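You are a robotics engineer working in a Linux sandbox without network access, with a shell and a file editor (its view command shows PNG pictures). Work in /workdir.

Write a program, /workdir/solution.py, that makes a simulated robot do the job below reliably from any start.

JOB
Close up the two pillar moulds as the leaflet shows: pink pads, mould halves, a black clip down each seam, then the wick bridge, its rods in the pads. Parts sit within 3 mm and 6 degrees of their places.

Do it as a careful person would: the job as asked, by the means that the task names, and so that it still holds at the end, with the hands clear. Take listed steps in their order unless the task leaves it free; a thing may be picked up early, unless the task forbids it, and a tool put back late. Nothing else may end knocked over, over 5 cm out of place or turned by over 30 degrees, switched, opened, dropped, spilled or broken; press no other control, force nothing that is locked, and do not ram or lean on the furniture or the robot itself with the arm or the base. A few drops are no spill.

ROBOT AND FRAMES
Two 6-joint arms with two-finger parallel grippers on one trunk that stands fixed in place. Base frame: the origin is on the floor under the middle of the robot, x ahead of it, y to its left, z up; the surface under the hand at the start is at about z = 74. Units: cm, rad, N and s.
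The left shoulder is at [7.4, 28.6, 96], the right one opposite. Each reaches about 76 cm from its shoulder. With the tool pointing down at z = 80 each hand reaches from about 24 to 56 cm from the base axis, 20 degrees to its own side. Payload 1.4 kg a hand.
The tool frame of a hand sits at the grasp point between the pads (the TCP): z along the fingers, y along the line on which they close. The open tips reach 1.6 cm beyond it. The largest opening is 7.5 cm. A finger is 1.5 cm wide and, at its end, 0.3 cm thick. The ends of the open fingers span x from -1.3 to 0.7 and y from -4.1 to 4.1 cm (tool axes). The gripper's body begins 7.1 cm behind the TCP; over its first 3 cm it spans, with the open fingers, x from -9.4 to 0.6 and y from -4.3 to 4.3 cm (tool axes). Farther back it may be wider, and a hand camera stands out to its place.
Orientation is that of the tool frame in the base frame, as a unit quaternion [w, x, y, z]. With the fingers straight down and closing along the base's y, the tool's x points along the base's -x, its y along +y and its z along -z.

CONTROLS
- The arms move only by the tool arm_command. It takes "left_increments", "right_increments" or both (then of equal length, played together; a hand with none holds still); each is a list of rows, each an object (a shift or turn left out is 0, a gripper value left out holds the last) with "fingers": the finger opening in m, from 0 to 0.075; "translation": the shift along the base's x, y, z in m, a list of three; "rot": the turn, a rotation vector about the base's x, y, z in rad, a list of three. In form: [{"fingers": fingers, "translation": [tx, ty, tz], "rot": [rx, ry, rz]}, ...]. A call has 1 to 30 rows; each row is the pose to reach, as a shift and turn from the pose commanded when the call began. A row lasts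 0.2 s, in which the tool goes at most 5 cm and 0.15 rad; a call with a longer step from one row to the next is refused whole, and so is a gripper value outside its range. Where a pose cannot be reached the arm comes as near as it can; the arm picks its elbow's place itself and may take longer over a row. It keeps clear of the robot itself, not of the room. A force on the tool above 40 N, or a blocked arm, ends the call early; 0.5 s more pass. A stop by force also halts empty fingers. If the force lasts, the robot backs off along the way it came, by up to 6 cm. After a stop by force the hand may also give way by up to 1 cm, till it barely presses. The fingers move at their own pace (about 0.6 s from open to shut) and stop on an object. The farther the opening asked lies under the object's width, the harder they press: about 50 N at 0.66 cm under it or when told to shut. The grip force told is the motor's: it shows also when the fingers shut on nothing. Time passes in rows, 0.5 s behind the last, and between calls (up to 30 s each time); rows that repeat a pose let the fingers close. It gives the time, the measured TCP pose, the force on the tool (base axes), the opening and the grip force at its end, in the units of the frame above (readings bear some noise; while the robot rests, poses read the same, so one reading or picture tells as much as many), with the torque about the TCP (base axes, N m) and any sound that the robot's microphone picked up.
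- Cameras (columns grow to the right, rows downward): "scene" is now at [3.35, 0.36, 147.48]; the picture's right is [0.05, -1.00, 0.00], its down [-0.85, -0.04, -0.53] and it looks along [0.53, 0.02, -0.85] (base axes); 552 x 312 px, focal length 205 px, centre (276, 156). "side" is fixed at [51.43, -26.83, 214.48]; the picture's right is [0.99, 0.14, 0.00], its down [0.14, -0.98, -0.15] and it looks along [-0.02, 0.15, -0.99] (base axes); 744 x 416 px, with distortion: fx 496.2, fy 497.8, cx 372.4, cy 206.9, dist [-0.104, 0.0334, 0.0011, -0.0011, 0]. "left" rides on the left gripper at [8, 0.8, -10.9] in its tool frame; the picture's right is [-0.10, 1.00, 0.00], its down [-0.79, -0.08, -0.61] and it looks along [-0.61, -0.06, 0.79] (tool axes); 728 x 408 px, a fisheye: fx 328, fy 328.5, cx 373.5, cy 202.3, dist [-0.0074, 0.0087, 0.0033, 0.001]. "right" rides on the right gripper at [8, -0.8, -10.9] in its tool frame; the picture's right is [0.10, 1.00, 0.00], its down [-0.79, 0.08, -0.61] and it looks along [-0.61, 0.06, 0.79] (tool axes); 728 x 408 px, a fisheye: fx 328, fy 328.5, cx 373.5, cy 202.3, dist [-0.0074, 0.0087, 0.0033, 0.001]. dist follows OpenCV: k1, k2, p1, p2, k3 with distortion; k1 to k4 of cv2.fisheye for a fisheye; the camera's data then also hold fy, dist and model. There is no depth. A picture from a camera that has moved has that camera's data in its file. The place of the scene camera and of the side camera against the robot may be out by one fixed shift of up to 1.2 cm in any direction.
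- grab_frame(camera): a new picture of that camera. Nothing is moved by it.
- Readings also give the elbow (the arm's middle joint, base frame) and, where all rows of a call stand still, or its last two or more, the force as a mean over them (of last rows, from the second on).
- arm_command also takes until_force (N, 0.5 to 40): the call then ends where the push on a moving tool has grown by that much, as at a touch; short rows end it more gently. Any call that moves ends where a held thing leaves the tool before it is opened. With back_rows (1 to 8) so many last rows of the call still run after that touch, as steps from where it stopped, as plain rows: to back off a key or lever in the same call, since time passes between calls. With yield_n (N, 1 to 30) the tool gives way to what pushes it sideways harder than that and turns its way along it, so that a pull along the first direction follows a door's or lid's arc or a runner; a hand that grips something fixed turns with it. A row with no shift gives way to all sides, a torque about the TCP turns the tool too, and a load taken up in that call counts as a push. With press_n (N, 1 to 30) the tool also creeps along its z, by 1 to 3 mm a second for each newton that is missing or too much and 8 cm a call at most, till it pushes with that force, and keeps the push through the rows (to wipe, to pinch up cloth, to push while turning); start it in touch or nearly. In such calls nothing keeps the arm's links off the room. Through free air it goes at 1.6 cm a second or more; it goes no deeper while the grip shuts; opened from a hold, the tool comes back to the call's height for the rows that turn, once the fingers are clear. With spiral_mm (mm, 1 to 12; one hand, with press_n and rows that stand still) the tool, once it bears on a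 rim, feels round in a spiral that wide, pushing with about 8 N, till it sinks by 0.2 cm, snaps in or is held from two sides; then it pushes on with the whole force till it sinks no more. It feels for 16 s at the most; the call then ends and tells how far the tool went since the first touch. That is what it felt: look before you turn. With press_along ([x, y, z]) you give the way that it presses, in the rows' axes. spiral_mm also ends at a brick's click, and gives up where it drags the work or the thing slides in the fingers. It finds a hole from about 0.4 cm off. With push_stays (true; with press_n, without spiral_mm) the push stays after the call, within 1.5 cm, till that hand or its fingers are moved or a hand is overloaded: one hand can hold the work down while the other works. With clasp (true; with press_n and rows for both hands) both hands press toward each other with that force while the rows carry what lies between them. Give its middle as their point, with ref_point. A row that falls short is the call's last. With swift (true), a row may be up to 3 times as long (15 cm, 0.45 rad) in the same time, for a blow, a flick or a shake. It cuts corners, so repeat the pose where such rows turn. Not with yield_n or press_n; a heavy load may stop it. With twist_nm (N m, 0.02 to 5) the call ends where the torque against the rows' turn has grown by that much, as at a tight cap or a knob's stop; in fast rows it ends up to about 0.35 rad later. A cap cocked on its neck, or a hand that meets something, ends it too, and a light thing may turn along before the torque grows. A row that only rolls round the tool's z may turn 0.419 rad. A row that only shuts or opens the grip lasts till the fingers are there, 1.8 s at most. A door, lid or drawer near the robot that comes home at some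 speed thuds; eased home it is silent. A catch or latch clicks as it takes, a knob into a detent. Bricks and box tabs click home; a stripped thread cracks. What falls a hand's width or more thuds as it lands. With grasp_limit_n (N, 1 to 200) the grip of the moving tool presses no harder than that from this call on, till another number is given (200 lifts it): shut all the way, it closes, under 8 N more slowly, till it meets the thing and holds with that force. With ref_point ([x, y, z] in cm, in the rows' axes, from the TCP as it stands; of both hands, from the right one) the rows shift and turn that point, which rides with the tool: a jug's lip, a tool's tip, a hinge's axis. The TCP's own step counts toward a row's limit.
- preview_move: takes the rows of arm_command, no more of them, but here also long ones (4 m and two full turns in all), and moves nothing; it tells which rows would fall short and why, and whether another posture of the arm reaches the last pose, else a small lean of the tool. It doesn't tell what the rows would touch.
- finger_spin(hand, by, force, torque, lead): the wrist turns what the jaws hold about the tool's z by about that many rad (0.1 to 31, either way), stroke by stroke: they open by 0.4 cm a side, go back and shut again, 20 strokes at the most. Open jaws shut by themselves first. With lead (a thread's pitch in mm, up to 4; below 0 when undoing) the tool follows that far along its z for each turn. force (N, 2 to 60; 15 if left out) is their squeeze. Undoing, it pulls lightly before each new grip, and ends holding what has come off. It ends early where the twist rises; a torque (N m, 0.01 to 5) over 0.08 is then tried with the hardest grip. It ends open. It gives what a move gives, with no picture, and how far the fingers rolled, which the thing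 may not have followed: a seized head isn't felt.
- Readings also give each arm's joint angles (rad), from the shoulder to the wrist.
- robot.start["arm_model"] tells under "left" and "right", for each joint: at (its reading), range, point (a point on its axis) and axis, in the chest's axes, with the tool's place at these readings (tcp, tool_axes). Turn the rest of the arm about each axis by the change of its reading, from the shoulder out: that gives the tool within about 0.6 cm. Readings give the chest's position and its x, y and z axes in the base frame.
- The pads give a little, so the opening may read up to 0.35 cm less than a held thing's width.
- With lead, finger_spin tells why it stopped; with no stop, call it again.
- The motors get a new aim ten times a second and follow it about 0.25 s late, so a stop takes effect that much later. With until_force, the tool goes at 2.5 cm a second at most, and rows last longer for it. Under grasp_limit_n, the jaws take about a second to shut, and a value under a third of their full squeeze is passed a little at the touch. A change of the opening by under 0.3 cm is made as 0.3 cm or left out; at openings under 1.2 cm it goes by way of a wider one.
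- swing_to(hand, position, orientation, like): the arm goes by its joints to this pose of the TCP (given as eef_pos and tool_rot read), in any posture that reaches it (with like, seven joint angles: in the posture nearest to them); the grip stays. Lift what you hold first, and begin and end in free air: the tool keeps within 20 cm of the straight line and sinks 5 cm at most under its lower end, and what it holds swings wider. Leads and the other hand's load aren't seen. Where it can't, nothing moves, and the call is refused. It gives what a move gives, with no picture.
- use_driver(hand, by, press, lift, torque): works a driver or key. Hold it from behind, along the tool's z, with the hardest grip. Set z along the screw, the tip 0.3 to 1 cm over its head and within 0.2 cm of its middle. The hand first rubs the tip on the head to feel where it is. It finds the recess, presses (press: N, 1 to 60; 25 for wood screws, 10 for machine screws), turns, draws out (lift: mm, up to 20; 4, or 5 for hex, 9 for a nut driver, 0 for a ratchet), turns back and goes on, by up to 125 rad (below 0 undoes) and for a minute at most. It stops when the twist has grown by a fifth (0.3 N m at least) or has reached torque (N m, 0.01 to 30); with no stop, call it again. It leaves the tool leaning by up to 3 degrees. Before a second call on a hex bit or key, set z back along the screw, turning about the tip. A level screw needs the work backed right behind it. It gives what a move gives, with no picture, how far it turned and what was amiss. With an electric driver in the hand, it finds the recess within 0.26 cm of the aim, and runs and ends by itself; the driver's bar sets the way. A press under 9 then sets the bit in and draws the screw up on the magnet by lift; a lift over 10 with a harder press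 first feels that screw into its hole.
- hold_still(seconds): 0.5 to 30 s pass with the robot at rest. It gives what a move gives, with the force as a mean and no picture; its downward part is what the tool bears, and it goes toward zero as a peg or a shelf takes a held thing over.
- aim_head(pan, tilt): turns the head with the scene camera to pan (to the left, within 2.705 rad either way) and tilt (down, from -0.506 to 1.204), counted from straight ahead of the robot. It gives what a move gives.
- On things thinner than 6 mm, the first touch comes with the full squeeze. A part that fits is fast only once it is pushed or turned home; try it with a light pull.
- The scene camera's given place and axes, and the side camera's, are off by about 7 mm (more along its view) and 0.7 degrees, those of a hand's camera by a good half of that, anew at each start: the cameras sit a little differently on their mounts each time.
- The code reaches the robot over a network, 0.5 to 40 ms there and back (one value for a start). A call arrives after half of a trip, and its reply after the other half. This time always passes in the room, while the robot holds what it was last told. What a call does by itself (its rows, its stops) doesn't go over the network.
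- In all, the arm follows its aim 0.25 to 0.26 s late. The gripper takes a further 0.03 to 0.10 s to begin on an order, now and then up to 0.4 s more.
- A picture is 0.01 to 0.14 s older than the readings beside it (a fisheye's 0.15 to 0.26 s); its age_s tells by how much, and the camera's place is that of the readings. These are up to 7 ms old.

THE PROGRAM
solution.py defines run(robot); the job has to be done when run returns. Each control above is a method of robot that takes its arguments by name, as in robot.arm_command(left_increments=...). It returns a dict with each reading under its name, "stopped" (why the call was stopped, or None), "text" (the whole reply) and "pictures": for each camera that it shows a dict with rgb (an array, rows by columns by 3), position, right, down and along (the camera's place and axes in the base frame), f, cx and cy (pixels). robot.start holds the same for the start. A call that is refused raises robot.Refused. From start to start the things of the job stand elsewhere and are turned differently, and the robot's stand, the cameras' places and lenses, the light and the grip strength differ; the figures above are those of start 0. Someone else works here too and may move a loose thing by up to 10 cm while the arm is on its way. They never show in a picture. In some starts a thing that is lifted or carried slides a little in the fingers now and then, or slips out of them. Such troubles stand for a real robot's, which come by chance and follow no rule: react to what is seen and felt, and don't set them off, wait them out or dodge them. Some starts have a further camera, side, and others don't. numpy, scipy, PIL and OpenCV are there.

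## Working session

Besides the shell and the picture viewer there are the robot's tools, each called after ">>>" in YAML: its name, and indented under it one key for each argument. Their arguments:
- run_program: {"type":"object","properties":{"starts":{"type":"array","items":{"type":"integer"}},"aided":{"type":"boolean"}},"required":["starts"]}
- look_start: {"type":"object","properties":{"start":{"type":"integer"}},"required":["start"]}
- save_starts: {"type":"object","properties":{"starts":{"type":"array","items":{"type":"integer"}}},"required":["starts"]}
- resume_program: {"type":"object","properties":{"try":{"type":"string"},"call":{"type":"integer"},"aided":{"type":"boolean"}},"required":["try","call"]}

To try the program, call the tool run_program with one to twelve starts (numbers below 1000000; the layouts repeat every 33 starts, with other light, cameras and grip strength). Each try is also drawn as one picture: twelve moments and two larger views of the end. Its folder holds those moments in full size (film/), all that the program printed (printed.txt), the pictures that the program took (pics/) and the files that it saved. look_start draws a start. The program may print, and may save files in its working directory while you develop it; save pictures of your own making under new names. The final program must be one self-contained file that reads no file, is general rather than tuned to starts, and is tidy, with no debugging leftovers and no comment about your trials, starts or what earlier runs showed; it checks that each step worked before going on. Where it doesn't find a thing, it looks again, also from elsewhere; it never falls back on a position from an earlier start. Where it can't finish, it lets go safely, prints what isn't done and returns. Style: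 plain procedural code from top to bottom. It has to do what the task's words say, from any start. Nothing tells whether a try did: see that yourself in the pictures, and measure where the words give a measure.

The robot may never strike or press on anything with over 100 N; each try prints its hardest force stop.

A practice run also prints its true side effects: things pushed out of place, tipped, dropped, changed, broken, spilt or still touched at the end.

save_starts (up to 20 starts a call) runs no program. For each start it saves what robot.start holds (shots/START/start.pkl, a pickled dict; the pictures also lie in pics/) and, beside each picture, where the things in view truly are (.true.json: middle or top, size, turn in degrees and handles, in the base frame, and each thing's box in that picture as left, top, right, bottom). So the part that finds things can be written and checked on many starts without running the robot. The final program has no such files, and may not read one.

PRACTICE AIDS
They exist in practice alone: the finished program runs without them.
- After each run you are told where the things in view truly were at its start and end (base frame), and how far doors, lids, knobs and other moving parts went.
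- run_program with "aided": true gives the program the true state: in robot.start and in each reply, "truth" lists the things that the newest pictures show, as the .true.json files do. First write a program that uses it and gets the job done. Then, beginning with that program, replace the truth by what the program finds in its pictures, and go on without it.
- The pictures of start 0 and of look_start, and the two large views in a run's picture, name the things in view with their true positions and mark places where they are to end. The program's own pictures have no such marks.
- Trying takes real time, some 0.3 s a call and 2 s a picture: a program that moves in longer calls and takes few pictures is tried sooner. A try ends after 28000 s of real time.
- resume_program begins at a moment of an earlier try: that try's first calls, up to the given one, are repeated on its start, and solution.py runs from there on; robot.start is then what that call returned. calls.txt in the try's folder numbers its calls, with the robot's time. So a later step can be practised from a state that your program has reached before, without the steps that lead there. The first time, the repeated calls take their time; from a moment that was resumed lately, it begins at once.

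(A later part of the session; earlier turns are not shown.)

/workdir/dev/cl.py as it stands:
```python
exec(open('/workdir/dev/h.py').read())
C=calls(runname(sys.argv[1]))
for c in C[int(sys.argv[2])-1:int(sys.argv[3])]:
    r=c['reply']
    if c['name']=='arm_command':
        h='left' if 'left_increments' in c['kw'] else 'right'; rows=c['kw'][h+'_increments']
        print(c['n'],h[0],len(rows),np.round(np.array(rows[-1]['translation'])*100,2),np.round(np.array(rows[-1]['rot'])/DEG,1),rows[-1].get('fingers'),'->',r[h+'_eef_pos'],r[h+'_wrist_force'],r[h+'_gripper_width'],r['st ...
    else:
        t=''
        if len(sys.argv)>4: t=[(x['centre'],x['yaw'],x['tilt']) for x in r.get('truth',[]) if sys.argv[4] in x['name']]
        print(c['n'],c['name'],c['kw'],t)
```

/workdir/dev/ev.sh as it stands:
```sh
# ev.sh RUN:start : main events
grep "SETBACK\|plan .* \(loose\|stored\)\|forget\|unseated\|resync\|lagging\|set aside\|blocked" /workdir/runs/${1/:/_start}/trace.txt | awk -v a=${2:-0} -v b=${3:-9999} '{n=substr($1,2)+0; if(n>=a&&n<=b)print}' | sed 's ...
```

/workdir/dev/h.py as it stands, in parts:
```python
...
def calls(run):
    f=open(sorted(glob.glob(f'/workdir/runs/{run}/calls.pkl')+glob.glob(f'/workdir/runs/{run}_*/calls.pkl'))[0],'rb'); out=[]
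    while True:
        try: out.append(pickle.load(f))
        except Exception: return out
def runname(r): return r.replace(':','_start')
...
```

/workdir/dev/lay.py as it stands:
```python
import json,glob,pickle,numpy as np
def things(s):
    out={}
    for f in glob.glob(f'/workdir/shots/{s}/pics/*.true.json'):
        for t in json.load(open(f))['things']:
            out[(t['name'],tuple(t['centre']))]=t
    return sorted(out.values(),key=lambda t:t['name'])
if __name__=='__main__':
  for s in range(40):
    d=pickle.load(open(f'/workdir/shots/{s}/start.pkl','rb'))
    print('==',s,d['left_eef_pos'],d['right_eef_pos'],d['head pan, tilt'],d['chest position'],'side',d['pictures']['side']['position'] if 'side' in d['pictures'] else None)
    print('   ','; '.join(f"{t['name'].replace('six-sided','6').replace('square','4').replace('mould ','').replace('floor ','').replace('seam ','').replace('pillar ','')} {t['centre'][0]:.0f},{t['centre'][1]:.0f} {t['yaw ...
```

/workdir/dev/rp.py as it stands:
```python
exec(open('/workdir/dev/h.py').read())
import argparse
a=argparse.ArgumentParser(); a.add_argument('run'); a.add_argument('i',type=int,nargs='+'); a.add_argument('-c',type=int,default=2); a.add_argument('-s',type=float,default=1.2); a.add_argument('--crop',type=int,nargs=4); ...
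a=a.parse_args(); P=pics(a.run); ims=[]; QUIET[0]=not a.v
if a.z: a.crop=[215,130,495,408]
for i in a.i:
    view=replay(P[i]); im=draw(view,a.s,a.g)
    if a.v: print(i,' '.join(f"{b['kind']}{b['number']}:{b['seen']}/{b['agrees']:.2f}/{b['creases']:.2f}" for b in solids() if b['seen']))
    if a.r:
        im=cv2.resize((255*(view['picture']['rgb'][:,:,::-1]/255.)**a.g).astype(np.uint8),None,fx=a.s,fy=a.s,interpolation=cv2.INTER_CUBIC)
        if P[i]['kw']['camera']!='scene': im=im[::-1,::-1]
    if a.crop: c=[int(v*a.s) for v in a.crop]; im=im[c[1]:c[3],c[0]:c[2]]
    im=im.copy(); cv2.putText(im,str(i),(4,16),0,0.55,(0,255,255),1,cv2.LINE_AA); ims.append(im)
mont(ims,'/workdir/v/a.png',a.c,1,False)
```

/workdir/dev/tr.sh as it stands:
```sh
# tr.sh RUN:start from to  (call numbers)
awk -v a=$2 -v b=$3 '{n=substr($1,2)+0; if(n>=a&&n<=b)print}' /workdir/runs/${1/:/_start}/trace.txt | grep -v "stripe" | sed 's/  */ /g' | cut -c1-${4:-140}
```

>>> run_program:
  starts: [1,22,36,37,40,43,48,49,58,62,64,65]
  aided: true

```text
start 1: the program ran to its end; ended at 1021 s after 666 calls; force stops 0; side effects: none; picture: runs/014_start1/film.png
truly, at the start (base frame, cm): pillar mould base middle [54.4, -20.5, 75.2], turned -135.0 degrees; six-sided floor pad middle [72.2, -5.3, 75.2], turned 3.0 degrees; six-sided mould half middle [56.7, 0.7, 78.5], turned 95.0 degrees; six-sided mould half middle [76.5, -14.1, 78.5], turned -110.0 degrees; square floor pad middle [34.0, -35.5, 75.2], turned 150.0 degrees; square mould half middle [62.5, -34.4, 78.5], turned -113.0 degrees; square mould half middle [45.2, -12.2, 78.5], turned 5.0 degrees; seam clip middle [29.0, -55.5, 76.2], turned -39.0 degrees; seam clip middle [36.7, -29.5, 76.2], turned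 37.0 degrees; seam clip middle [51.8, -55.9, 76.2], turned 33.0 degrees; seam clip middle [43.1, -35.0, 76.2], turned 17.0 degrees; wick bridge middle [75.2, 11.9, 79.7], turned -37.0 degrees
truly, at the end (base frame, cm): pillar mould base middle [54.4, -20.5, 75.2], turned -135.0 degrees; six-sided floor pad middle [76.2, -13.5, 75.2], turned -112.0 degrees; six-sided mould half middle [66.3, -17.3, 76.4], turned -68.0 degrees; six-sided mould half middle [75.1, -16.9, 76.8], turned 103.0 degrees; square floor pad middle [49.6, -25.3, 76.2], turned 135.0 degrees; square mould half middle [48.6, -24.3, 80.2], turned 45.0 degrees; square mould half middle [51.0, -26.7, 80.2], turned -135.0 degrees; seam clip middle [46.6, -29.0, 83.0], turned -135.0 degrees; seam clip middle [53.3, -22.2, 83.0], turned 45.0 degrees; seam clip middle [85.3, -10.3, 75.0], turned -7.0 degrees; seam clip middle [77.1, -24.5, 74.9], turned -169.0 degrees; wick bridge middle [56.0, -22.7, 80.5], turned -151.0 degrees
wick bridge: stopped in row 8 (left hand): the held thing left the tool; the commanded pose is now the measured one
wick bridge: the part slipped out of the fingers
wick bridge: something has been moved
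wick bridge: something has been moved
wick bridge: something has been moved
wick bridge: something has been moved
wick bridge: something has been moved
wick bridge: something has been moved
wick bridge: it is not in its seat
wick bridge: no bridge is to be seen
six-sided mould's outer clip: no grip reaches it
six-sided mould's outer clip: no grip reaches it
six-sided mould's outer clip: no grip reaches it
six-sided mould's outer clip: no grip reaches it
six-sided mould's outer clip: no grip reaches it
six-sided mould's outer clip: no grip reaches it
six-sided mould's outer clip: no grip reaches it
six-sided mould's outer clip: no grip reaches it
six-sided mould's outer clip: no grip reaches it
six-sided mould's outer clip: no grip reaches it
six-sided mould's outer clip: no grip reaches it
six-sided mould's outer clip: no grip reaches it
six-sided mould's outer clip: no grip reaches it
six-sided mould's outer clip: no grip reaches it
six-sided mould's outer clip: no grip reaches it
six-sided mould's outer clip: no grip reaches it
six-sided mould's outer clip: no grip reaches it
six-sided mould's outer clip: no grip reaches it
Not done: six-sided mould's outer clip, wick bridge

start 22: the program ran to its end; ended at 580 s after 387 calls; force stops 0; side effects: none; picture: runs/014_start22/film.png
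truly, at the start (base frame, cm): pillar mould base middle [31.6, 5.9, 75.2], turned 96.0 degrees; six-sided floor pad middle [24.9, 31.2, 75.2], turned 26.0 degrees; six-sided mould half middle [39.4, 31.3, 78.5], turned -28.0 degrees; six-sided mould half middle [52.3, 4.9, 78.5], turned 101.0 degrees; square floor pad middle [44.9, 1.7, 75.2], turned -94.0 degrees; square mould half middle [55.6, -18.7, 78.5], turned 142.0 degrees; square mould half middle [30.7, -20.3, 78.5], turned 32.0 degrees; seam clip middle [45.3, -12.3, 76.2], turned 94.0 degrees; seam clip middle [20.6, -12.0, 76.2], turned -15.0 degrees; seam clip middle [44.7, -29.7, 76.2], turned 74.0 degrees; seam clip middle [53.6, -39.6, 76.2], turned 51.0 degrees; wick bridge middle [34.1, 43.6, 79.7], turned 23.0 degrees; rod block middle [34.2, 43.5, 76.0], turned 23.0 degrees
truly, at the end (base frame, cm): pillar mould base middle [31.6, 5.9, 75.2], turned 96.0 degrees; six-sided floor pad middle [32.3, -0.9, 76.2], turned 36.0 degrees; six-sided mould half middle [33.6, -0.8, 80.1], turned -83.0 degrees; six-sided mould half middle [31.1, -1.1, 80.1], turned 97.0 degrees; square floor pad middle [30.8, 12.6, 76.2], turned 96.0 degrees; square mould half middle [32.5, 12.8, 80.1], turned -84.0 degrees; square mould half middle [29.2, 12.4, 80.1], turned 96.0 degrees; seam clip middle [31.4, 7.8, 82.8], turned -83.0 degrees; seam clip middle [31.8, 3.9, 82.8], turned 97.0 degrees; seam clip middle [33.0, -5.6, 82.8], turned -83.0 degrees; seam clip middle [30.3, 17.5, 82.8], turned 97.0 degrees; wick bridge middle [31.6, 5.7, 81.2], turned -83.0 degrees; rod block middle [34.2, 43.5, 76.0], turned 23.0 degrees
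Both moulds are closed up.

start 36: the program ran to its end; ended at 702 s after 447 calls; force stops 0; side effects: none; picture: runs/014_start36/film.png
truly, at the start (base frame, cm): pillar mould base middle [46.4, -20.1, 75.2], turned 88.0 degrees; six-sided floor pad middle [38.9, 11.4, 75.2], turned -44.0 degrees; six-sided mould half middle [46.8, 11.4, 78.5], turned -92.0 degrees; six-sided mould half middle [50.6, 31.8, 78.5], turned -163.0 degrees; square floor pad middle [28.7, -24.1, 75.2], turned -49.0 degrees; square mould half middle [63.7, -53.9, 78.5], turned 105.0 degrees; square mould half middle [61.8, -41.0, 78.5], turned -154.0 degrees; seam clip middle [36.7, -12.9, 76.2], turned 108.0 degrees; seam clip middle [47.8, -39.5, 76.2], turned 143.0 degrees; seam clip middle [37.3, -42.0, 76.2], turned 75.0 degrees; seam clip middle [38.8, -49.7, 76.2], turned -104.0 degrees; wick bridge middle [46.3, 24.5, 79.7], turned 0.0 degrees; rod block middle [46.3, 24.4, 76.0], turned 0.0 degrees
truly, at the end (base frame, cm): pillar mould base middle [46.4, -20.1, 75.2], turned 88.0 degrees; six-sided floor pad middle [46.1, -26.9, 76.2], turned -32.0 degrees; six-sided mould half middle [44.8, -26.9, 80.1], turned 88.0 degrees; six-sided mould half middle [47.3, -27.0, 80.1], turned -92.0 degrees; square floor pad middle [46.7, -13.3, 76.2], turned -92.0 degrees; square mould half middle [48.3, -13.4, 80.1], turned -92.0 degrees; square mould half middle [45.0, -13.3, 80.1], turned 88.0 degrees; seam clip middle [46.2, -22.0, 82.8], turned 88.0 degrees; seam clip middle [45.8, -31.7, 82.8], turned -93.0 degrees; seam clip middle [46.9, -8.6, 82.8], turned 87.0 degrees; seam clip middle [46.5, -18.2, 82.8], turned -93.0 degrees; wick bridge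 middle [46.3, -20.1, 81.2], turned -93.0 degrees; rod block middle [46.2, 24.4, 76.0], turned 0.0 degrees
Both moulds are closed up.

start 37: the program ran to its end; ended at 802 s after 536 calls; force stops 0; side effects: none; picture: runs/014_start37/film.png
truly, at the start (base frame, cm): pillar mould base middle [55.2, 11.9, 75.2], turned 49.0 degrees; six-sided floor pad middle [36.1, 23.4, 75.2], turned -137.0 degrees; six-sided mould half middle [62.2, 32.4, 78.5], turned -122.0 degrees; six-sided mould half middle [37.3, 33.4, 78.5], turned -62.0 degrees; square floor pad middle [36.1, 7.0, 75.2], turned -25.0 degrees; square mould half middle [37.3, -23.8, 78.5], turned -84.0 degrees; square mould half middle [58.0, -12.2, 78.5], turned -156.0 degrees; seam clip middle [68.9, -9.2, 76.2], turned -116.0 degrees; seam clip middle [72.7, -18.4, 76.2], turned -34.0 degrees; seam clip middle [50.2, -8.5, 76.2], turned 35.0 degrees; seam clip middle [42.9, -10.9, 76.2], turned 166.0 degrees; wick bridge middle [43.8, 47.5, 79.7], turned -14.0 degrees; rod block middle [43.8, 47.4, 76.0], turned -14.0 degrees
truly, at the end (base frame, cm): pillar mould base middle [55.2, 11.9, 75.2], turned 49.0 degrees; six-sided floor pad middle [50.8, 6.8, 76.2], turned 169.0 degrees; six-sided mould half middle [49.9, 7.6, 80.1], turned 49.0 degrees; six-sided mould half middle [51.8, 5.9, 80.1], turned -132.0 degrees; square floor pad middle [59.6, 17.1, 76.2], turned 49.0 degrees; square mould half middle [60.9, 15.9, 80.1], turned -131.0 degrees; square mould half middle [58.4, 18.1, 80.1], turned 49.0 degrees; seam clip middle [56.6, 13.4, 82.8], turned -130.0 degrees; seam clip middle [62.9, 20.7, 82.8], turned 49.0 degrees; seam clip middle [54.1, 10.4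, 82.8], turned 48.0 degrees; seam clip middle [47.7, 3.1, 82.8], turned -131.0 degrees; wick bridge middle [55.2, 11.9, 81.2], turned 49.0 degrees; rod block middle [43.7, 47.4, 76.0], turned -14.0 degrees
Both moulds are closed up.

start 40: the program ran to its end; ended at 575 s after 391 calls; force stops 0; side effects: none; picture: runs/014_start40/film.png
truly, at the start (base frame, cm): pillar mould base middle [49.6, -10.0, 75.2], turned -179.0 degrees; six-sided floor pad middle [59.4, 20.8, 75.2], turned -143.0 degrees; six-sided mould half middle [59.3, 5.5, 78.5], turned -76.0 degrees; six-sided mould half middle [47.8, 3.1, 78.5], turned -67.0 degrees; square floor pad middle [72.8, -14.2, 75.2], turned 46.0 degrees; square mould half middle [40.3, -51.5, 78.5], turned 149.0 degrees; square mould half middle [57.0, -23.7, 78.5], turned 63.0 degrees; seam clip middle [58.5, -42.4, 76.2], turned -176.0 degrees; seam clip middle [46.8, -21.5, 76.2], turned -128.0 degrees; seam clip middle [52.8, -39.6, 76.2], turned -120.0 degrees; seam clip middle [56.4, -34.4, 76.2], turned -99.0 degrees; wick bridge middle [62.1, 36.3, 79.7], turned -5.0 degrees
truly, at the end (base frame, cm): pillar mould base middle [49.6, -10.0, 75.2], turned -179.0 degrees; six-sided floor pad middle [56.4, -9.8, 76.2], turned -179.0 degrees; six-sided mould half middle [56.4, -11.1, 80.1], turned -179.0 degrees; six-sided mould half middle [56.4, -8.6, 80.1], turned 1.0 degrees; square floor pad middle [42.8, -10.2, 76.2], turned 1.0 degrees; square mould half middle [42.7, -8.6, 80.1], turned 2.0 degrees; square mould half middle [42.8, -11.8, 80.1], turned -178.0 degrees; seam clip middle [38.0, -10.4, 82.8], turned -178.0 degrees; seam clip middle [51.6, -9.9, 82.8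], turned -179.0 degrees; seam clip middle [61.2, -9.8, 82.8], turned 0.0 degrees; seam clip middle [47.6, -10.1, 82.8], turned 2.0 degrees; wick bridge middle [49.6, -10.1, 81.2], turned 2.0 degrees
Both moulds are closed up.

start 43: the program ran to its end; ended at 739 s after 485 calls; force stops 0; side effects: none; picture: runs/014_start43/film.png
truly, at the start (base frame, cm): pillar mould base middle [50.8, 8.6, 75.2], turned -75.0 degrees; six-sided floor pad middle [23.9, 41.4, 75.2], turned -141.0 degrees; six-sided mould half middle [31.5, 19.1, 78.5], turned 172.0 degrees; six-sided mould half middle [48.0, 30.8, 78.5], turned -7.0 degrees; square floor pad middle [29.1, 3.0, 75.2], turned -147.0 degrees; square mould half middle [36.6, -12.3, 78.5], turned 167.0 degrees; square mould half middle [54.9, -18.6, 78.5], turned 128.0 degrees; seam clip middle [41.9, -33.4, 76.2], turned 80.0 degrees; seam clip middle [28.7, -10.2, 76.2], turned 150.0 degrees; seam clip middle [63.1, -24.5, 76.2], turned 35.0 degrees; seam clip middle [27.0, -19.3, 76.2], turned -165.0 degrees; wick bridge middle [41.4, 41.1, 79.7], turned -24.0 degrees; rod block middle [41.3, 41.0, 76.0], turned -24.0 degrees
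truly, at the end (base frame, cm): pillar mould base middle [50.8, 8.6, 75.2], turned -75.0 degrees; six-sided floor pad middle [49.1, 15.2, 76.2], turned 165.0 degrees; six-sided mould half middle [47.8, 14.8, 80.1], turned 105.0 degrees; six-sided mould half middle [50.3, 15.5, 80.1], turned -75.0 degrees; square floor pad middle [52.6, 2.0, 76.2], turned -75.0 degrees; square mould half middle [50.9, 1.5, 80.1], turned 105.0 degrees; square mould half middle [54.1, 2.4, 80.1], turned -75.0 degrees; seam clip middle [53.8, -2.7, 82.8], turned -74.0 degrees; seam clip middle [50.3, 10.5, 82.8], turned -75.0 degrees; seam clip middle [47.8, 19.8, 82.8], turned 105.0 degrees; seam clip middle [51.3, 6.6, 82.8], turned 105.0 degrees; wick bridge middle [50.8, 8.5, 81.2], turned -75.0 degrees; rod block middle [41.3, 41.0, 76.0], turned -24.0 degrees
Both moulds are closed up.

start 48: the program ran to its end; ended at 506 s after 341 calls; force stops 0; side effects: none; picture: runs/014_start48/film.png
truly, at the start (base frame, cm): pillar mould base middle [33.5, -5.5, 75.2], turned -97.0 degrees; six-sided floor pad middle [47.0, 21.8, 75.2], turned -173.0 degrees; six-sided mould half middle [54.6, 7.1, 78.5], turned 74.0 degrees; six-sided mould half middle [36.5, 23.3, 78.5], turned 166.0 degrees; square floor pad middle [47.3, 9.2, 75.2], turned -7.0 degrees; square mould half middle [59.4, -30.9, 78.5], turned -24.0 degrees; square mould half middle [38.5, -33.7, 78.5], turned -178.0 degrees; seam clip middle [26.5, -50.5, 76.2], turned -134.0 degrees; seam clip middle [28.2, -30.8, 76.2], turned 8.0 degrees; seam clip middle [55.5, -5.9, 76.2], turned 61.0 degrees; seam clip middle [42.5, -22.6, 76.2], turned -68.0 degrees; wick bridge middle [41.3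, 35.1, 79.7], turned 25.0 degrees; rod block middle [41.4, 35.0, 76.0], turned 25.0 degrees; leaflet middle [70.1, 0.7, 87.3], turned -93.0 degrees
truly, at the end (base frame, cm): pillar mould base middle [33.5, -5.5, 75.2], turned -97.0 degrees; six-sided floor pad middle [34.4, 1.2, 76.2], turned 83.0 degrees; six-sided mould half middle [35.6, 1.0, 80.1], turned -98.0 degrees; six-sided mould half middle [33.2, 1.4, 80.1], turned 82.0 degrees; square floor pad middle [32.6, -12.3, 76.2], turned 173.0 degrees; square mould half middle [31.0, -12.1, 80.1], turned 83.0 degrees; square mould half middle [34.2, -12.5, 80.1], turned -97.0 degrees; seam clip middle [35.1, 6.0, 82.8], turned 81.0 degrees; seam clip middle [32.0, -17.1, 82.8], turned -97.0 degrees; seam clip middle [33.2, -7.5, 82.8], turned 82.0 degrees; seam clip middle [33.8, -3.6, 82.8], turned -98.0 degrees; wick bridge middle [33.4, -5.6, 81.2], turned -98.0 degrees; rod block middle [41.3, 35.0, 76.0], turned 25.0 degrees
square mould's outer clip: something has been moved
Both moulds are closed up.

start 49: the program ran to its end; ended at 281 s after 172 calls; force stops 0; side effects: none; picture: runs/014_start49/film.png
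truly, at the start (base frame, cm): pillar mould base middle [47.2, 24.3, 75.2], turned -74.0 degrees; six-sided floor pad middle [30.9, 42.9, 75.2], turned -88.0 degrees; six-sided mould half middle [46.2, 45.5, 78.5], turned 154.0 degrees; six-sided mould half middle [62.0, 30.3, 78.5], turned -109.0 degrees; square floor pad middle [32.5, -12.1, 75.2], turned -66.0 degrees; square mould half middle [31.0, 24.6, 78.5], turned -125.0 degrees; square mould half middle [41.9, -25.9, 78.5], turned -44.0 degrees; seam clip middle [55.2, 5.8, 76.2], turned 110.0 degrees; seam clip middle [49.2, -6.2, 76.2], turned -33.0 degrees; seam clip middle [55.3, -9.0, 76.2], turned 68.0 degrees; seam clip middle [52.8, -14.0, 76.2], turned 128.0 degrees; wick bridge middle [49.9, 59.7, 79.7], turned -19.0 degrees; rod block middle [49.8, 59.5, 76.0], turned -19.0 degrees
truly, at the end (base frame, cm): pillar mould base middle [47.2, 24.3, 75.2], turned -74.0 degrees; six-sided floor pad middle [45.3, 30.8, 76.2], turned -14.0 degrees; six-sided mould half middle [46.5, 31.2, 80.1], turned -74.0 degrees; six-sided mould half middle [56.9, 32.8, 75.8], turned -109.0 degrees; square floor pad middle [49.0, 17.8, 76.2], turned -74.0 degrees; square mould half middle [50.6, 18.2, 80.1], turned -74.0 degrees; square mould half middle [41.9, -25.9, 78.5], turned -44.0 degrees; seam clip middle [55.2, 5.8, 76.2], turned 110.0 degrees; seam clip middle [49.2, -6.2, 76.2], turned -33.0 degrees; seam clip middle [55.3, -9.0, 76.2], turned 68.0 degrees; seam clip middle [52.8, -14.0, 76.2], turned 128.0 degrees; wick bridge middle [49.9, 59.7, 79.7], turned -19.0 degrees; rod block middle [49.8, 59.5, 76.0], turned -19.0 degrees
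rear six-sided half: something has been moved
front six-sided half: no half is to be seen
front six-sided half: something has been moved
front six-sided half: something has been moved
front six-sided half: no grip reaches it
front six-sided half: no grip reaches it
front six-sided half: no grip reaches it
front six-sided half: no grip reaches it
front six-sided half: no grip reaches it
front six-sided half: no grip reaches it
front six-sided half: no grip reaches it
front six-sided half: no grip reaches it
front six-sided half: no grip reaches it
front six-sided half: no grip reaches it
front six-sided half: no grip reaches it
front six-sided half: no grip reaches it
front six-sided half: no grip reaches it
front six-sided half: no grip reaches it
front six-sided half: no grip reaches it
front six-sided half: no grip reaches it
front six-sided half: no grip reaches it
Not done: front six-sided half, front square half, six-sided mould's inner clip, square mould's inner clip, six-sided mould's outer clip, square mould's outer clip, wick bridge

start 58: the program ran to its end; ended at 783 s after 516 calls; force stops 0; side effects: none; picture: runs/014_start58/film.png
truly, at the start (base frame, cm): pillar mould base middle [57.1, 16.6, 75.2], turned -93.0 degrees; six-sided floor pad middle [43.3, 42.3, 75.2], turned 48.0 degrees; six-sided mould half middle [42.3, 21.7, 78.5], turned 179.0 degrees; six-sided mould half middle [52.1, 38.9, 78.5], turned 103.0 degrees; square floor pad middle [56.5, -25.1, 75.2], turned 20.0 degrees; square mould half middle [54.1, -14.8, 78.5], turned -79.0 degrees; square mould half middle [62.4, -6.4, 78.5], turned 93.0 degrees; seam clip middle [44.2, -18.4, 76.2], turned 155.0 degrees; seam clip middle [48.1, -4.3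, 76.2], turned -53.0 degrees; seam clip middle [67.8, -1.7, 76.2], turned 124.0 degrees; seam clip middle [46.5, 2.1, 76.2], turned 97.0 degrees; wick bridge middle [54.5, 54.0, 79.7], turned 11.0 degrees; rod block middle [54.5, 53.9, 76.0], turned 11.0 degrees
truly, at the end (base frame, cm): pillar mould base middle [57.1, 16.6, 75.2], turned -93.0 degrees; six-sided floor pad middle [57.5, 23.4, 76.2], turned 26.0 degrees; six-sided mould half middle [58.7, 23.3, 80.1], turned -94.0 degrees; six-sided mould half middle [56.2, 23.5, 80.1], turned 86.0 degrees; square floor pad middle [56.7, 9.9, 76.2], turned -3.0 degrees; square mould half middle [55.1, 10.0, 80.1], turned 87.0 degrees; square mould half middle [58.3, 9.8, 80.1], turned -93.0 degrees; seam clip middle [56.5, 5.1, 82.8], turned -93.0 degrees; seam clip middle [56.9, 14.8, 82.8], turned 87.0 degrees; seam clip middle [57.8, 28.1, 82.8], turned 87.0 degrees; seam clip middle [57.1, 18.6, 82.8], turned -93.0 degrees; wick bridge middle [57.1, 16.7, 81.2], turned -93.0 degrees; rod block middle [54.4, 53.8, 76.0], turned 11.0 degrees
Both moulds are closed up.

start 62: the program ran to its end; ended at 566 s after 377 calls; force stops 0; side effects: none; picture: runs/014_start62/film.png
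truly, at the start (base frame, cm): pillar mould base middle [34.5, 8.4, 75.2], turned 80.0 degrees; six-sided floor pad middle [27.7, 34.9, 75.2], turned -129.0 degrees; six-sided mould half middle [21.1, -2.7, 78.5], turned -112.0 degrees; six-sided mould half middle [53.2, 26.3, 78.5], turned -167.0 degrees; square floor pad middle [42.4, -42.1, 75.2], turned 46.0 degrees; square mould half middle [51.8, -10.7, 78.5], turned 156.0 degrees; square mould half middle [50.5, 7.0, 78.5], turned -102.0 degrees; seam clip middle [41.1, -17.6, 76.2], turned 92.0 degrees; seam clip middle [63.5, -20.3, 76.2], turned 125.0 degrees; seam clip middle [35.5, -32.0, 76.2], turned -163.0 degrees; seam clip middle [34.3, -27.1, 76.2], turned -145.0 degrees; wick bridge middle [46.3, 39.4, 79.7], turned -21.0 degrees; rod block middle [46.2, 39.3, 76.0], turned -21.0 degrees
truly, at the end (base frame, cm): pillar mould base middle [34.5, 8.4, 75.2], turned 80.0 degrees; six-sided floor pad middle [33.4, 1.7, 76.2], turned -159.0 degrees; six-sided mould half middle [32.1, 1.9, 80.1], turned 81.0 degrees; six-sided mould half middle [34.6, 1.5, 80.1], turned -99.0 degrees; square floor pad middle [35.6, 15.0, 76.2], turned 80.0 degrees; square mould half middle [37.2, 14.8, 80.1], turned -100.0 degrees; square mould half middle [34.0, 15.3, 80.1], turned 80.0 degrees; seam clip middle [34.2, 6.4, 82.8], turned 81.0 degrees; seam clip middle [36.4, 19.8, 82.8], turned 81.0 degrees; seam clip middle [32.6, -3.1, 82.8], turned -98.0 degrees; seam clip middle [34.9, 10.4, 82.8], turned -100.0 degrees; wick bridge middle [34.4, 8.4, 81.3], turned -99.0 degrees; rod block middle [46.2, 39.3, 76.0], turned -21.0 degrees
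Both moulds are closed up.

start 64: the program ran to its end; ended at 647 s after 423 calls; force stops 0; side effects: none; picture: runs/014_start64/film.png
truly, at the start (base frame, cm): pillar mould base middle [48.7, -0.9, 75.2], turned 16.0 degrees; six-sided floor pad middle [37.1, 13.7, 75.2], turned 82.0 degrees; six-sided mould half middle [48.0, 17.5, 78.5], turned 83.0 degrees; six-sided mould half middle [61.2, 17.3, 78.5], turned -69.0 degrees; square floor pad middle [59.1, -34.9, 75.2], turned -175.0 degrees; square mould half middle [49.1, -41.3, 78.5], turned 11.0 degrees; square mould half middle [59.4, -19.0, 78.5], turned 102.0 degrees; seam clip middle [39.5, -22.9, 76.2], turned 18.0 degrees; seam clip middle [36.6, -55.7, 76.2], turned -3.0 degrees; seam clip middle [46.3, -13.2, 76.2], turned 36.0 degrees; seam clip middle [48.5, -53.4, 76.2], turned -8.0 degrees; wick bridge middle [52.3, 29.5, 79.7], turned -19.0 degrees; rod block middle [52.2, 29.4, 76.0], turned -19.0 degrees
truly, at the end (base frame, cm): pillar mould base middle [48.7, -0.9, 75.2], turned 16.0 degrees; six-sided floor pad middle [42.1, -2.8, 76.2], turned -164.0 degrees; six-sided mould half middle [41.7, -1.6, 80.1], turned 17.0 degrees; six-sided mould half middle [42.4, -4.0, 80.1], turned -163.0 degrees; square floor pad middle [55.2, 1.0, 76.2], turned -74.0 degrees; square mould half middle [55.7, -0.6, 80.1], turned -164.0 degrees; square mould half middle [54.7, 2.6, 80.1], turned 16.0 degrees; seam clip middle [37.5, -4.2, 82.8], turned -164.0 degrees; seam clip middle [59.9, 2.4, 82.8], turned 16.0 degrees; seam clip middle [46.7, -1.4, 82.8], turned 16.0 degrees; seam clip middle [50.6, -0.3, 82.8], turned -164.0 degrees; wick bridge middle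 [48.7, -1.0, 81.2], turned 16.0 degrees; rod block middle [52.2, 29.4, 76.0], turned -19.0 degrees
Both moulds are closed up.

start 65: the program ran to its end; ended at 690 s after 452 calls; force stops 0; side effects: none; picture: runs/014_start65/film.png
truly, at the start (base frame, cm): pillar mould base middle [52.2, 7.6, 75.2], turned 94.0 degrees; six-sided floor pad middle [33.6, 6.4, 75.2], turned -77.0 degrees; six-sided mould half middle [34.5, 27.1, 78.5], turned 51.0 degrees; six-sided mould half middle [50.1, 30.8, 78.5], turned 72.0 degrees; square floor pad middle [66.1, 5.2, 75.2], turned 14.0 degrees; square mould half middle [53.9, -30.7, 78.5], turned -30.0 degrees; square mould half middle [61.0, -13.1, 78.5], turned 159.0 degrees; seam clip middle [52.8, -20.8, 76.2], turned -82.0 degrees; seam clip middle [41.5, -18.1, 76.2], turned -45.0 degrees; seam clip middle [34.5, -21.8, 76.2], turned 1.0 degrees; seam clip middle [32.9, -13.1, 76.2], turned 141.0 degrees; wick bridge middle [51.5, 40.7, 79.7], turned -2.0 degrees; rod block middle [51.5, 40.6, 76.0], turned -2.0 degrees
truly, at the end (base frame, cm): pillar mould base middle [52.2, 7.6, 75.2], turned 94.0 degrees; six-sided floor pad middle [52.6, 0.8, 76.2], turned -26.0 degrees; six-sided mould half middle [53.9, 0.8, 80.1], turned -86.0 degrees; six-sided mould half middle [51.4, 0.7, 80.1], turned 94.0 degrees; square floor pad middle [51.8, 14.3, 76.2], turned 4.0 degrees; square mould half middle [53.4, 14.5, 80.1], turned -86.0 degrees; square mould half middle [50.1, 14.3, 80.1], turned 94.0 degrees; seam clip middle [52.1, 9.5, 82.8], turned -87.0 degrees; seam clip middle [52.3, 5.5, 82.8], turned 94.0 degrees; seam clip middle [53.0, -4.1, 82.8], turned -86.0 degrees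; seam clip middle [51.4, 19.1, 82.8], turned 94.0 degrees; wick bridge middle [52.1, 7.5, 81.2], turned -86.0 degrees; rod block middle [51.4, 40.6, 76.0], turned -2.0 degrees
Both moulds are closed up.
```

```bash
cd /workdir/dev; sh ev.sh 014:49 0 175 | cut -c1-170 | head -50
```

```text
[3 p0] plan pad6 loose left tilt 4 extra 0 cost 1.6 direct 1.6 pick 0.0 seat 1.6 None
[30 p12] plan pad4 loose left tilt 4 extra 0 cost 1.62 direct 1.62 pick 0.0 seat 1.62 None
[64 p27] plan half6 loose left tilt 24 extra 0.0 cost 0.58 direct 0.58 pick 0.0 seat 0.02 None
[69 p29] forget half6 13
[72 p29] SETBACK something has been moved
[79 p32] plan half6 loose left tilt 8 extra 0.0 cost 0.03 direct 0.03 pick 0.0 seat 0.02 None
[104 p42] plan half4 loose left tilt 8 extra 0.0 cost 0.01 direct 0.01 pick 0.0 seat 0.0 None
[150 p61] SETBACK no half is to be seen
[153 p62] plan half6 loose left tilt 12 extra 0.0 cost 0.08 direct 0.08 pick 0.0 seat 0.02 None
[155 p63] forget half6 13
[158 p63] SETBACK something has been moved
[163 p65] plan half6 loose left tilt 24 extra 0.0 cost 0.65 direct 0.65 pick 0.0 seat 0.02 None
[165 p66] forget half6 13
[168 p66] SETBACK something has been moved
[171 p67] plan half6 loose left tilt -28 extra 3.3 cost inf direct inf pick inf seat 0.02 None
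[171 p67] SETBACK no grip reaches it
[171 p67] plan half6 loose left tilt -28 extra 3.3 cost inf direct inf pick inf seat 0.02 None
[171 p67] SETBACK no grip reaches it
[171 p67] plan half6 loose left tilt -28 extra 3.3 cost inf direct inf pick inf seat 0.02 None
[171 p67] SETBACK no grip reaches it
[171 p67] plan half6 loose left tilt -28 extra 3.3 cost inf direct inf pick inf seat 0.02 None
[171 p67] SETBACK no grip reaches it
[171 p67] plan half6 loose left tilt -28 extra 3.3 cost inf direct inf pick inf seat 0.02 None
[171 p67] SETBACK no grip reaches it
[171 p67] plan half6 loose left tilt -28 extra 3.3 cost inf direct inf pick inf seat 0.02 None
[171 p67] SETBACK no grip reaches it
[171 p67] plan half6 loose left tilt -28 extra 3.3 cost inf direct inf pick inf seat 0.02 None
[171 p67] SETBACK no grip reaches it
[171 p67] plan half6 loose left tilt -28 extra 3.3 cost inf direct inf pick inf seat 0.02 None
[171 p67] SETBACK no grip reaches it
[171 p67] plan half6 loose left tilt -28 extra 3.3 cost inf direct inf pick inf seat 0.02 None
[171 p67] SETBACK no grip reaches it
[171 p67] plan half6 loose left tilt -28 extra 3.3 cost inf direct inf pick inf seat 0.02 None
[171 p67] SETBACK no grip reaches it
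[171 p67] plan half6 loose left tilt -28 extra 3.3 cost inf direct inf pick inf seat 0.02 None
[171 p67] SETBACK no grip reaches it
[171 p67] plan half6 loose left tilt -28 extra 3.3 cost inf direct inf pick inf seat 0.02 None
[171 p67] SETBACK no grip reaches it
[171 p67] plan half6 loose left tilt -28 extra 3.3 cost inf direct inf pick inf seat 0.02 None
[171 p67] SETBACK no grip reaches it
[171 p67] plan half6 loose left tilt -28 extra 3.3 cost inf direct inf pick inf seat 0.02 None
[171 p67] SETBACK no grip reaches it
[171 p67] plan half6 loose left tilt -28 extra 3.3 cost inf direct inf pick inf seat 0.02 None
[171 p67] SETBACK no grip reaches it
[171 p67] plan half6 loose left tilt -28 extra 3.3 cost inf direct inf pick inf seat 0.02 None
[171 p67] SETBACK no grip reaches it
[171 p67] plan half6 loose left tilt -28 extra 3.3 cost inf direct inf pick inf seat 0.02 None
[171 p67] SETBACK no grip reaches it
```

```bash
cd /workdir/dev; sh ev.sh 014:1 540 666 | cut -c1-170 | head -60
```

```text
[542 p226] SETBACK something has been moved
[557 p230] lagging ((1.8142409615064445), (0.06752719903278304))
[565 p234] forget base 9
[565 p234] SETBACK something has been moved
[568 p235] forget block 10
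[573 p237] lagging ((1.8590669716425456), (0.06614454800058375))
[579 p240] forget base 9
[579 p240] SETBACK something has been moved
[582 p241] forget block 10
[590 p245] forget base 9
[590 p245] SETBACK something has been moved
[601 p250] forget base 9
[601 p250] SETBACK something has been moved
[626 p261] SETBACK it is not in its seat
[643 p269] unseated six-sided mould's outer clip
[653 p273] SETBACK no bridge is to be seen
[663 p277] plan clip loose left tilt -28 extra 0.0 cost inf direct inf pick inf seat 2.98 None
[663 p277] SETBACK no grip reaches it
[663 p277] plan clip loose left tilt -28 extra 0.0 cost inf direct inf pick inf seat 2.98 None
[663 p277] SETBACK no grip reaches it
[663 p277] plan clip loose left tilt -28 extra 0.0 cost inf direct inf pick inf seat 2.98 None
[663 p277] SETBACK no grip reaches it
[663 p277] plan clip loose left tilt -28 extra 0.0 cost inf direct inf pick inf seat 2.98 None
[663 p277] SETBACK no grip reaches it
[663 p277] plan clip loose left tilt -28 extra 0.0 cost inf direct inf pick inf seat 2.98 None
[663 p277] SETBACK no grip reaches it
[663 p277] plan clip loose left tilt -28 extra 0.0 cost inf direct inf pick inf seat 2.98 None
[663 p277] SETBACK no grip reaches it
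[663 p277] plan clip loose left tilt -28 extra 0.0 cost inf direct inf pick inf seat 2.98 None
[663 p277] SETBACK no grip reaches it
[663 p277] plan clip loose left tilt -28 extra 0.0 cost inf direct inf pick inf seat 2.98 None
[663 p277] SETBACK no grip reaches it
[663 p277] plan clip loose left tilt -28 extra 0.0 cost inf direct inf pick inf seat 2.98 None
[663 p277] SETBACK no grip reaches it
[663 p277] plan clip loose left tilt -28 extra 0.0 cost inf direct inf pick inf seat 2.98 None
[663 p277] SETBACK no grip reaches it
[663 p277] plan clip loose left tilt -28 extra 0.0 cost inf direct inf pick inf seat 2.98 None
[663 p277] SETBACK no grip reaches it
[663 p277] plan clip loose left tilt -28 extra 0.0 cost inf direct inf pick inf seat 2.98 None
[663 p277] SETBACK no grip reaches it
[663 p277] plan clip loose left tilt -28 extra 0.0 cost inf direct inf pick inf seat 2.98 None
[663 p277] SETBACK no grip reaches it
[663 p277] plan clip loose left tilt -28 extra 0.0 cost inf direct inf pick inf seat 2.98 None
[663 p277] SETBACK no grip reaches it
[663 p277] plan clip loose left tilt -28 extra 0.0 cost inf direct inf pick inf seat 2.98 None
[663 p277] SETBACK no grip reaches it
[663 p277] plan clip loose left tilt -28 extra 0.0 cost inf direct inf pick inf seat 2.98 None
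[663 p277] SETBACK no grip reaches it
[663 p277] plan clip loose left tilt -28 extra 0.0 cost inf direct inf pick inf seat 2.98 None
[663 p277] SETBACK no grip reaches it
[663 p277] plan clip loose left tilt -28 extra 0.0 cost inf direct inf pick inf seat 2.98 None
[663 p277] SETBACK no grip reaches it
```

```bash
cd /workdir/dev; sed -i 's/$/ | awk "!s[\\$0]++"/' ev.sh; cat ev.sh; cat > mv.py <<'E'
"""mv.py RUN:start name : changes of the true place of things with this name"""
exec(open('/workdir/dev/h.py').read())
seen=[]
for c in calls(runname(sys.argv[1])):
    if c['name']!='grab_frame': continue
    if len(sys.argv)>3 and not int(sys.argv[3])<=c['n']<=int(sys.argv[4]): continue
    for t in c['reply'].get('truth',[]):
        if sys.argv[2] in t['name']:
            v=np.r_[t['centre'],t['yaw']/10,t['tilt']/10]
            if not any(np.linalg.norm(v-s)<.5 for s in seen): seen.append(v); print(c['n'],c['kw']['camera'],t['centre'],t['yaw'],t['tilt'])
E
python mv.py 014:49 "six-sided mould half"; sh tr.sh 014:49 64 171 | grep -E "search|forget|nearby|recons"
```

```text
# ev.sh RUN:start : main events | awk "!s[\$0]++"
grep "SETBACK\|plan .* \(loose\|stored\)\|forget\|unseated\|resync\|lagging\|set aside\|blocked" /workdir/runs/${1/:/_start}/trace.txt | awk -v a=${2:-0} -v b=${3:-9999} '{n=substr($1,2)+0; if(n>=a&&n<=b)print}' | sed 's/  */ /g; s/np.float64//g; s/ t[0-9]*\]/]/' | uniq | cut -c1-120 | awk "!s[\$0]++"
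3 scene [46.2, 45.5, 78.5] 154.0 0
3 scene [62.0, 30.3, 78.5] -109.0 0
75 scene [56.9, 32.8, 75.8] -109.0 86
90 left [45.9, 45.3, 81.6] 155.0 1
93 left [50.1, 32.4, 85.1] -74.0 10
95 left [47.2, 31.5, 82.4] -74.0 0
97 left [46.6, 31.3, 81.2] -74.0 0
100 left [46.5, 31.2, 80.1] -74.0 0
[69 p29 t104] nearby base 9 loose 20 0.0 7 0.0 [1.26 0.43]
[69 p29 t104] nearby half6 13 loose 141 0.07 144 0.07 [2.66 0.1 ]
[69 p29 t104] forget half6 13
[69 p29 t104] search half6 0.22 [53.3 28.7 74. ]
[75 p30 t114] search half6 0.65 [53.9 29.2 74. ]
[77 p31 t116] search half6 0.68 [55.9 32.1 74. ]
[79 p32 t118] search half6 0.69 [54. 29.7 74. ]
[81 p33 t123] search half6 0.45 [56.5 35.6 74. ]
[81 p33 t123] reconsider half6 15 156 0.91 156 0.91 0.82 0.0 0
[83 p34 t126] search half6 0.57 [22.1 15.3 74. ]
[83 p34 t126] reconsider half4 14 82 0.98 74 0.98 0.82 0.0 0
[83 p34 t126] reconsider half6 15 131 0.9 132 0.89 0.84 0.0 0
[85 p35 t129] search half6 0.47 [24.2 18.3 74. ]
[85 p35 t129] reconsider half6 15 142 0.91 141 0.87 0.83 0.0 0
[87 p36 t133] search half6 0.66 [23. 16.9 74. ]
[87 p36 t133] reconsider half6 15 138 0.84 138 0.82 0.81 0.0 0
[90 p37 t137] search half6 0.39 [24.1 15.5 74. ]
[90 p37 t137] reconsider half4 14 135 0.97 135 0.99 0.91 0.0 0
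[93 p38 t144] search half6 0.31 [55.1 31.6 74. ]
[95 p39 t147] search half6 0.37 [56.3 31.5 74. ]
[97 p40 t150] search half6 0.37 [55.8 31.4 74. ]
[100 p41 t153] search half6 0.37 [55.2 31. 74. ]
[104 p42 t158] search half6 0.4 [55.8 32. 74. ]
[106 p43 t163] search half6 0.44 [49.2 34.2 74. ]
[108 p44 t166] search half6 0.2 [17.4 3.6 74. ]
[110 p45 t169] search half6 0.27 [18.5 7. 74. ]
[113 p46 t173] search half6 0.29 [19.2 4.2 74. ]
[115 p47 t177] search half6 0.4 [52.7 31.2 74. ]
[117 p48 t180] search half6 0.39 [52.4 30.4 74. ]
[119 p49 t183] search half6 0.48 [51.8 30.1 74. ]
[121 p50 t186] search half6 0.46 [51.8 30.1 74. ]
[124 p51 t190] search half6 0.46 [51.8 29.4 74. ]
[128 p52 t195] search half6 0.44 [52.1 30.4 74. ]
[130 p53 t198] search half6 0.48 [56. 34.1 74. ]
[132 p54 t203] search half6 0.03 [61.4 31.2 74. ]
[136 p55 t215] search half6 0.03 [61.4 31.2 74. ]
[138 p56 t218] search half6 0.03 [61.4 31.2 74. ]
[138 p56 t218] reconsider half4 16 101 0.92 101 0.92 0.76 0.0 0
[140 p57 t221] search half6 0.03 [61.4 31.2 74. ]
[144 p58 t233] search half6 0.28 [ 43.8 -36.2 74. ]
[146 p59 t235] search half6 0.16 [ 18.9 -14.7 74. ]
[148 p60 t239] search half6 0.54 [52.5 35.2 74. ]
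[150 p61 t242] search half6 0.32 [56.1 33.8 74. ]
[153 p62 t248] search half6 0.8 [53.7 31. 74. ]
[155 p63 t252] nearby half6 13 loose 91 0.15 156 0.16 [1.55 0.19]
[155 p63 t252] forget half6 13
[155 p63 t252] search half6 0.46 [54. 35.2 74. ]
[161 p64 t262] search half6 0.77 [53.4 31.2 74. ]
[163 p65 t264] search half6 0.78 [53.8 31.2 74. ]
[165 p66 t268] nearby half6 13 loose 127 0.09 133 0.11 [1.46 0.08]
[165 p66 t268] forget half6 13
[165 p66 t268] search half6 0.74 [53.3 34.5 74. ]
[171 p67 t278] search half6 1.08 [53.2 34.6 74. ]
```

```bash
cd /workdir/dev; python cl.py 014:49 64 76 "six-sided mould half" | cut -c1-200; python rp.py 014:49 28 29 30 65 -s 1.1
```

```text
64 grab_frame {'camera': 'left'} [([46.2, 45.5, 78.5], 154.0, 0), ([62.0, 30.3, 78.5], -109.0, 0)]
65 l 22 [12.49  9.88  7.05] [-21.  -15.6 127.8] 0.023 -> [61.53, 28.04, 88.91] [-10.5, 0.3, -1.3] 2.31 None
66 l 1 [0. 0. 0.] [0. 0. 0.] 0.023 -> [61.55, 28.11, 88.88] [-1.3, 0.0, -0.7] 2.31 None
67 grab_frame {'camera': 'left'} [([46.2, 45.5, 78.5], 154.0, 0), ([62.0, 30.3, 78.5], -109.0, 0)]
68 l 10 [ 0.06  0.34 -4.08] [2.6 7.6 2.4] None -> [60.81, 28.71, 82.62] [7.1, 0.1, -1.1] 2.31 None
69 grab_frame {'camera': 'left'} [([46.2, 45.5, 78.5], 154.0, 0), ([62.0, 30.3, 78.5], -109.0, 0)]
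70 l 5 [-0.84  0.06 -1.89] [-0.1  3.1 -0.2] None -> [61.49, 28.75, 83.77] [1.9, 0.6, 1.3] 2.31 None
71 l 3 [0. 0. 0.] [0. 0. 0.] 0.023 -> [61.4, 28.73, 83.69] [1.4, -0.3, 2.9] 2.31 None
72 l 7 [-0.04  0.    3.49] [-0.1 -2.5  0. ] None -> [61.19, 28.76, 87.11] [-11.3, -0.5, -0.5] 2.31 None
73 l 17 [-38.68  17.84  15.31] [-0.   2.1 31.9] None -> [22.07, 46.44, 100.88] [0.3, -2.0, -4.6] 2.31 None
74 aim_head {'pan': 0.0, 'tilt': 1.0} [([46.2, 45.5, 78.5], 154.0, 0), ([56.9, 32.8, 75.8], -109.0, 86)]
75 grab_frame {'camera': 'scene'} [([46.2, 45.5, 78.5], 154.0, 0), ([56.9, 32.8, 75.8], -109.0, 86)]
76 aim_head {'pan': 0.45, 'tilt': 1.0} [([46.2, 45.5, 78.5], 154.0, 0), ([56.9, 32.8, 75.8], -109.0, 86)]
```

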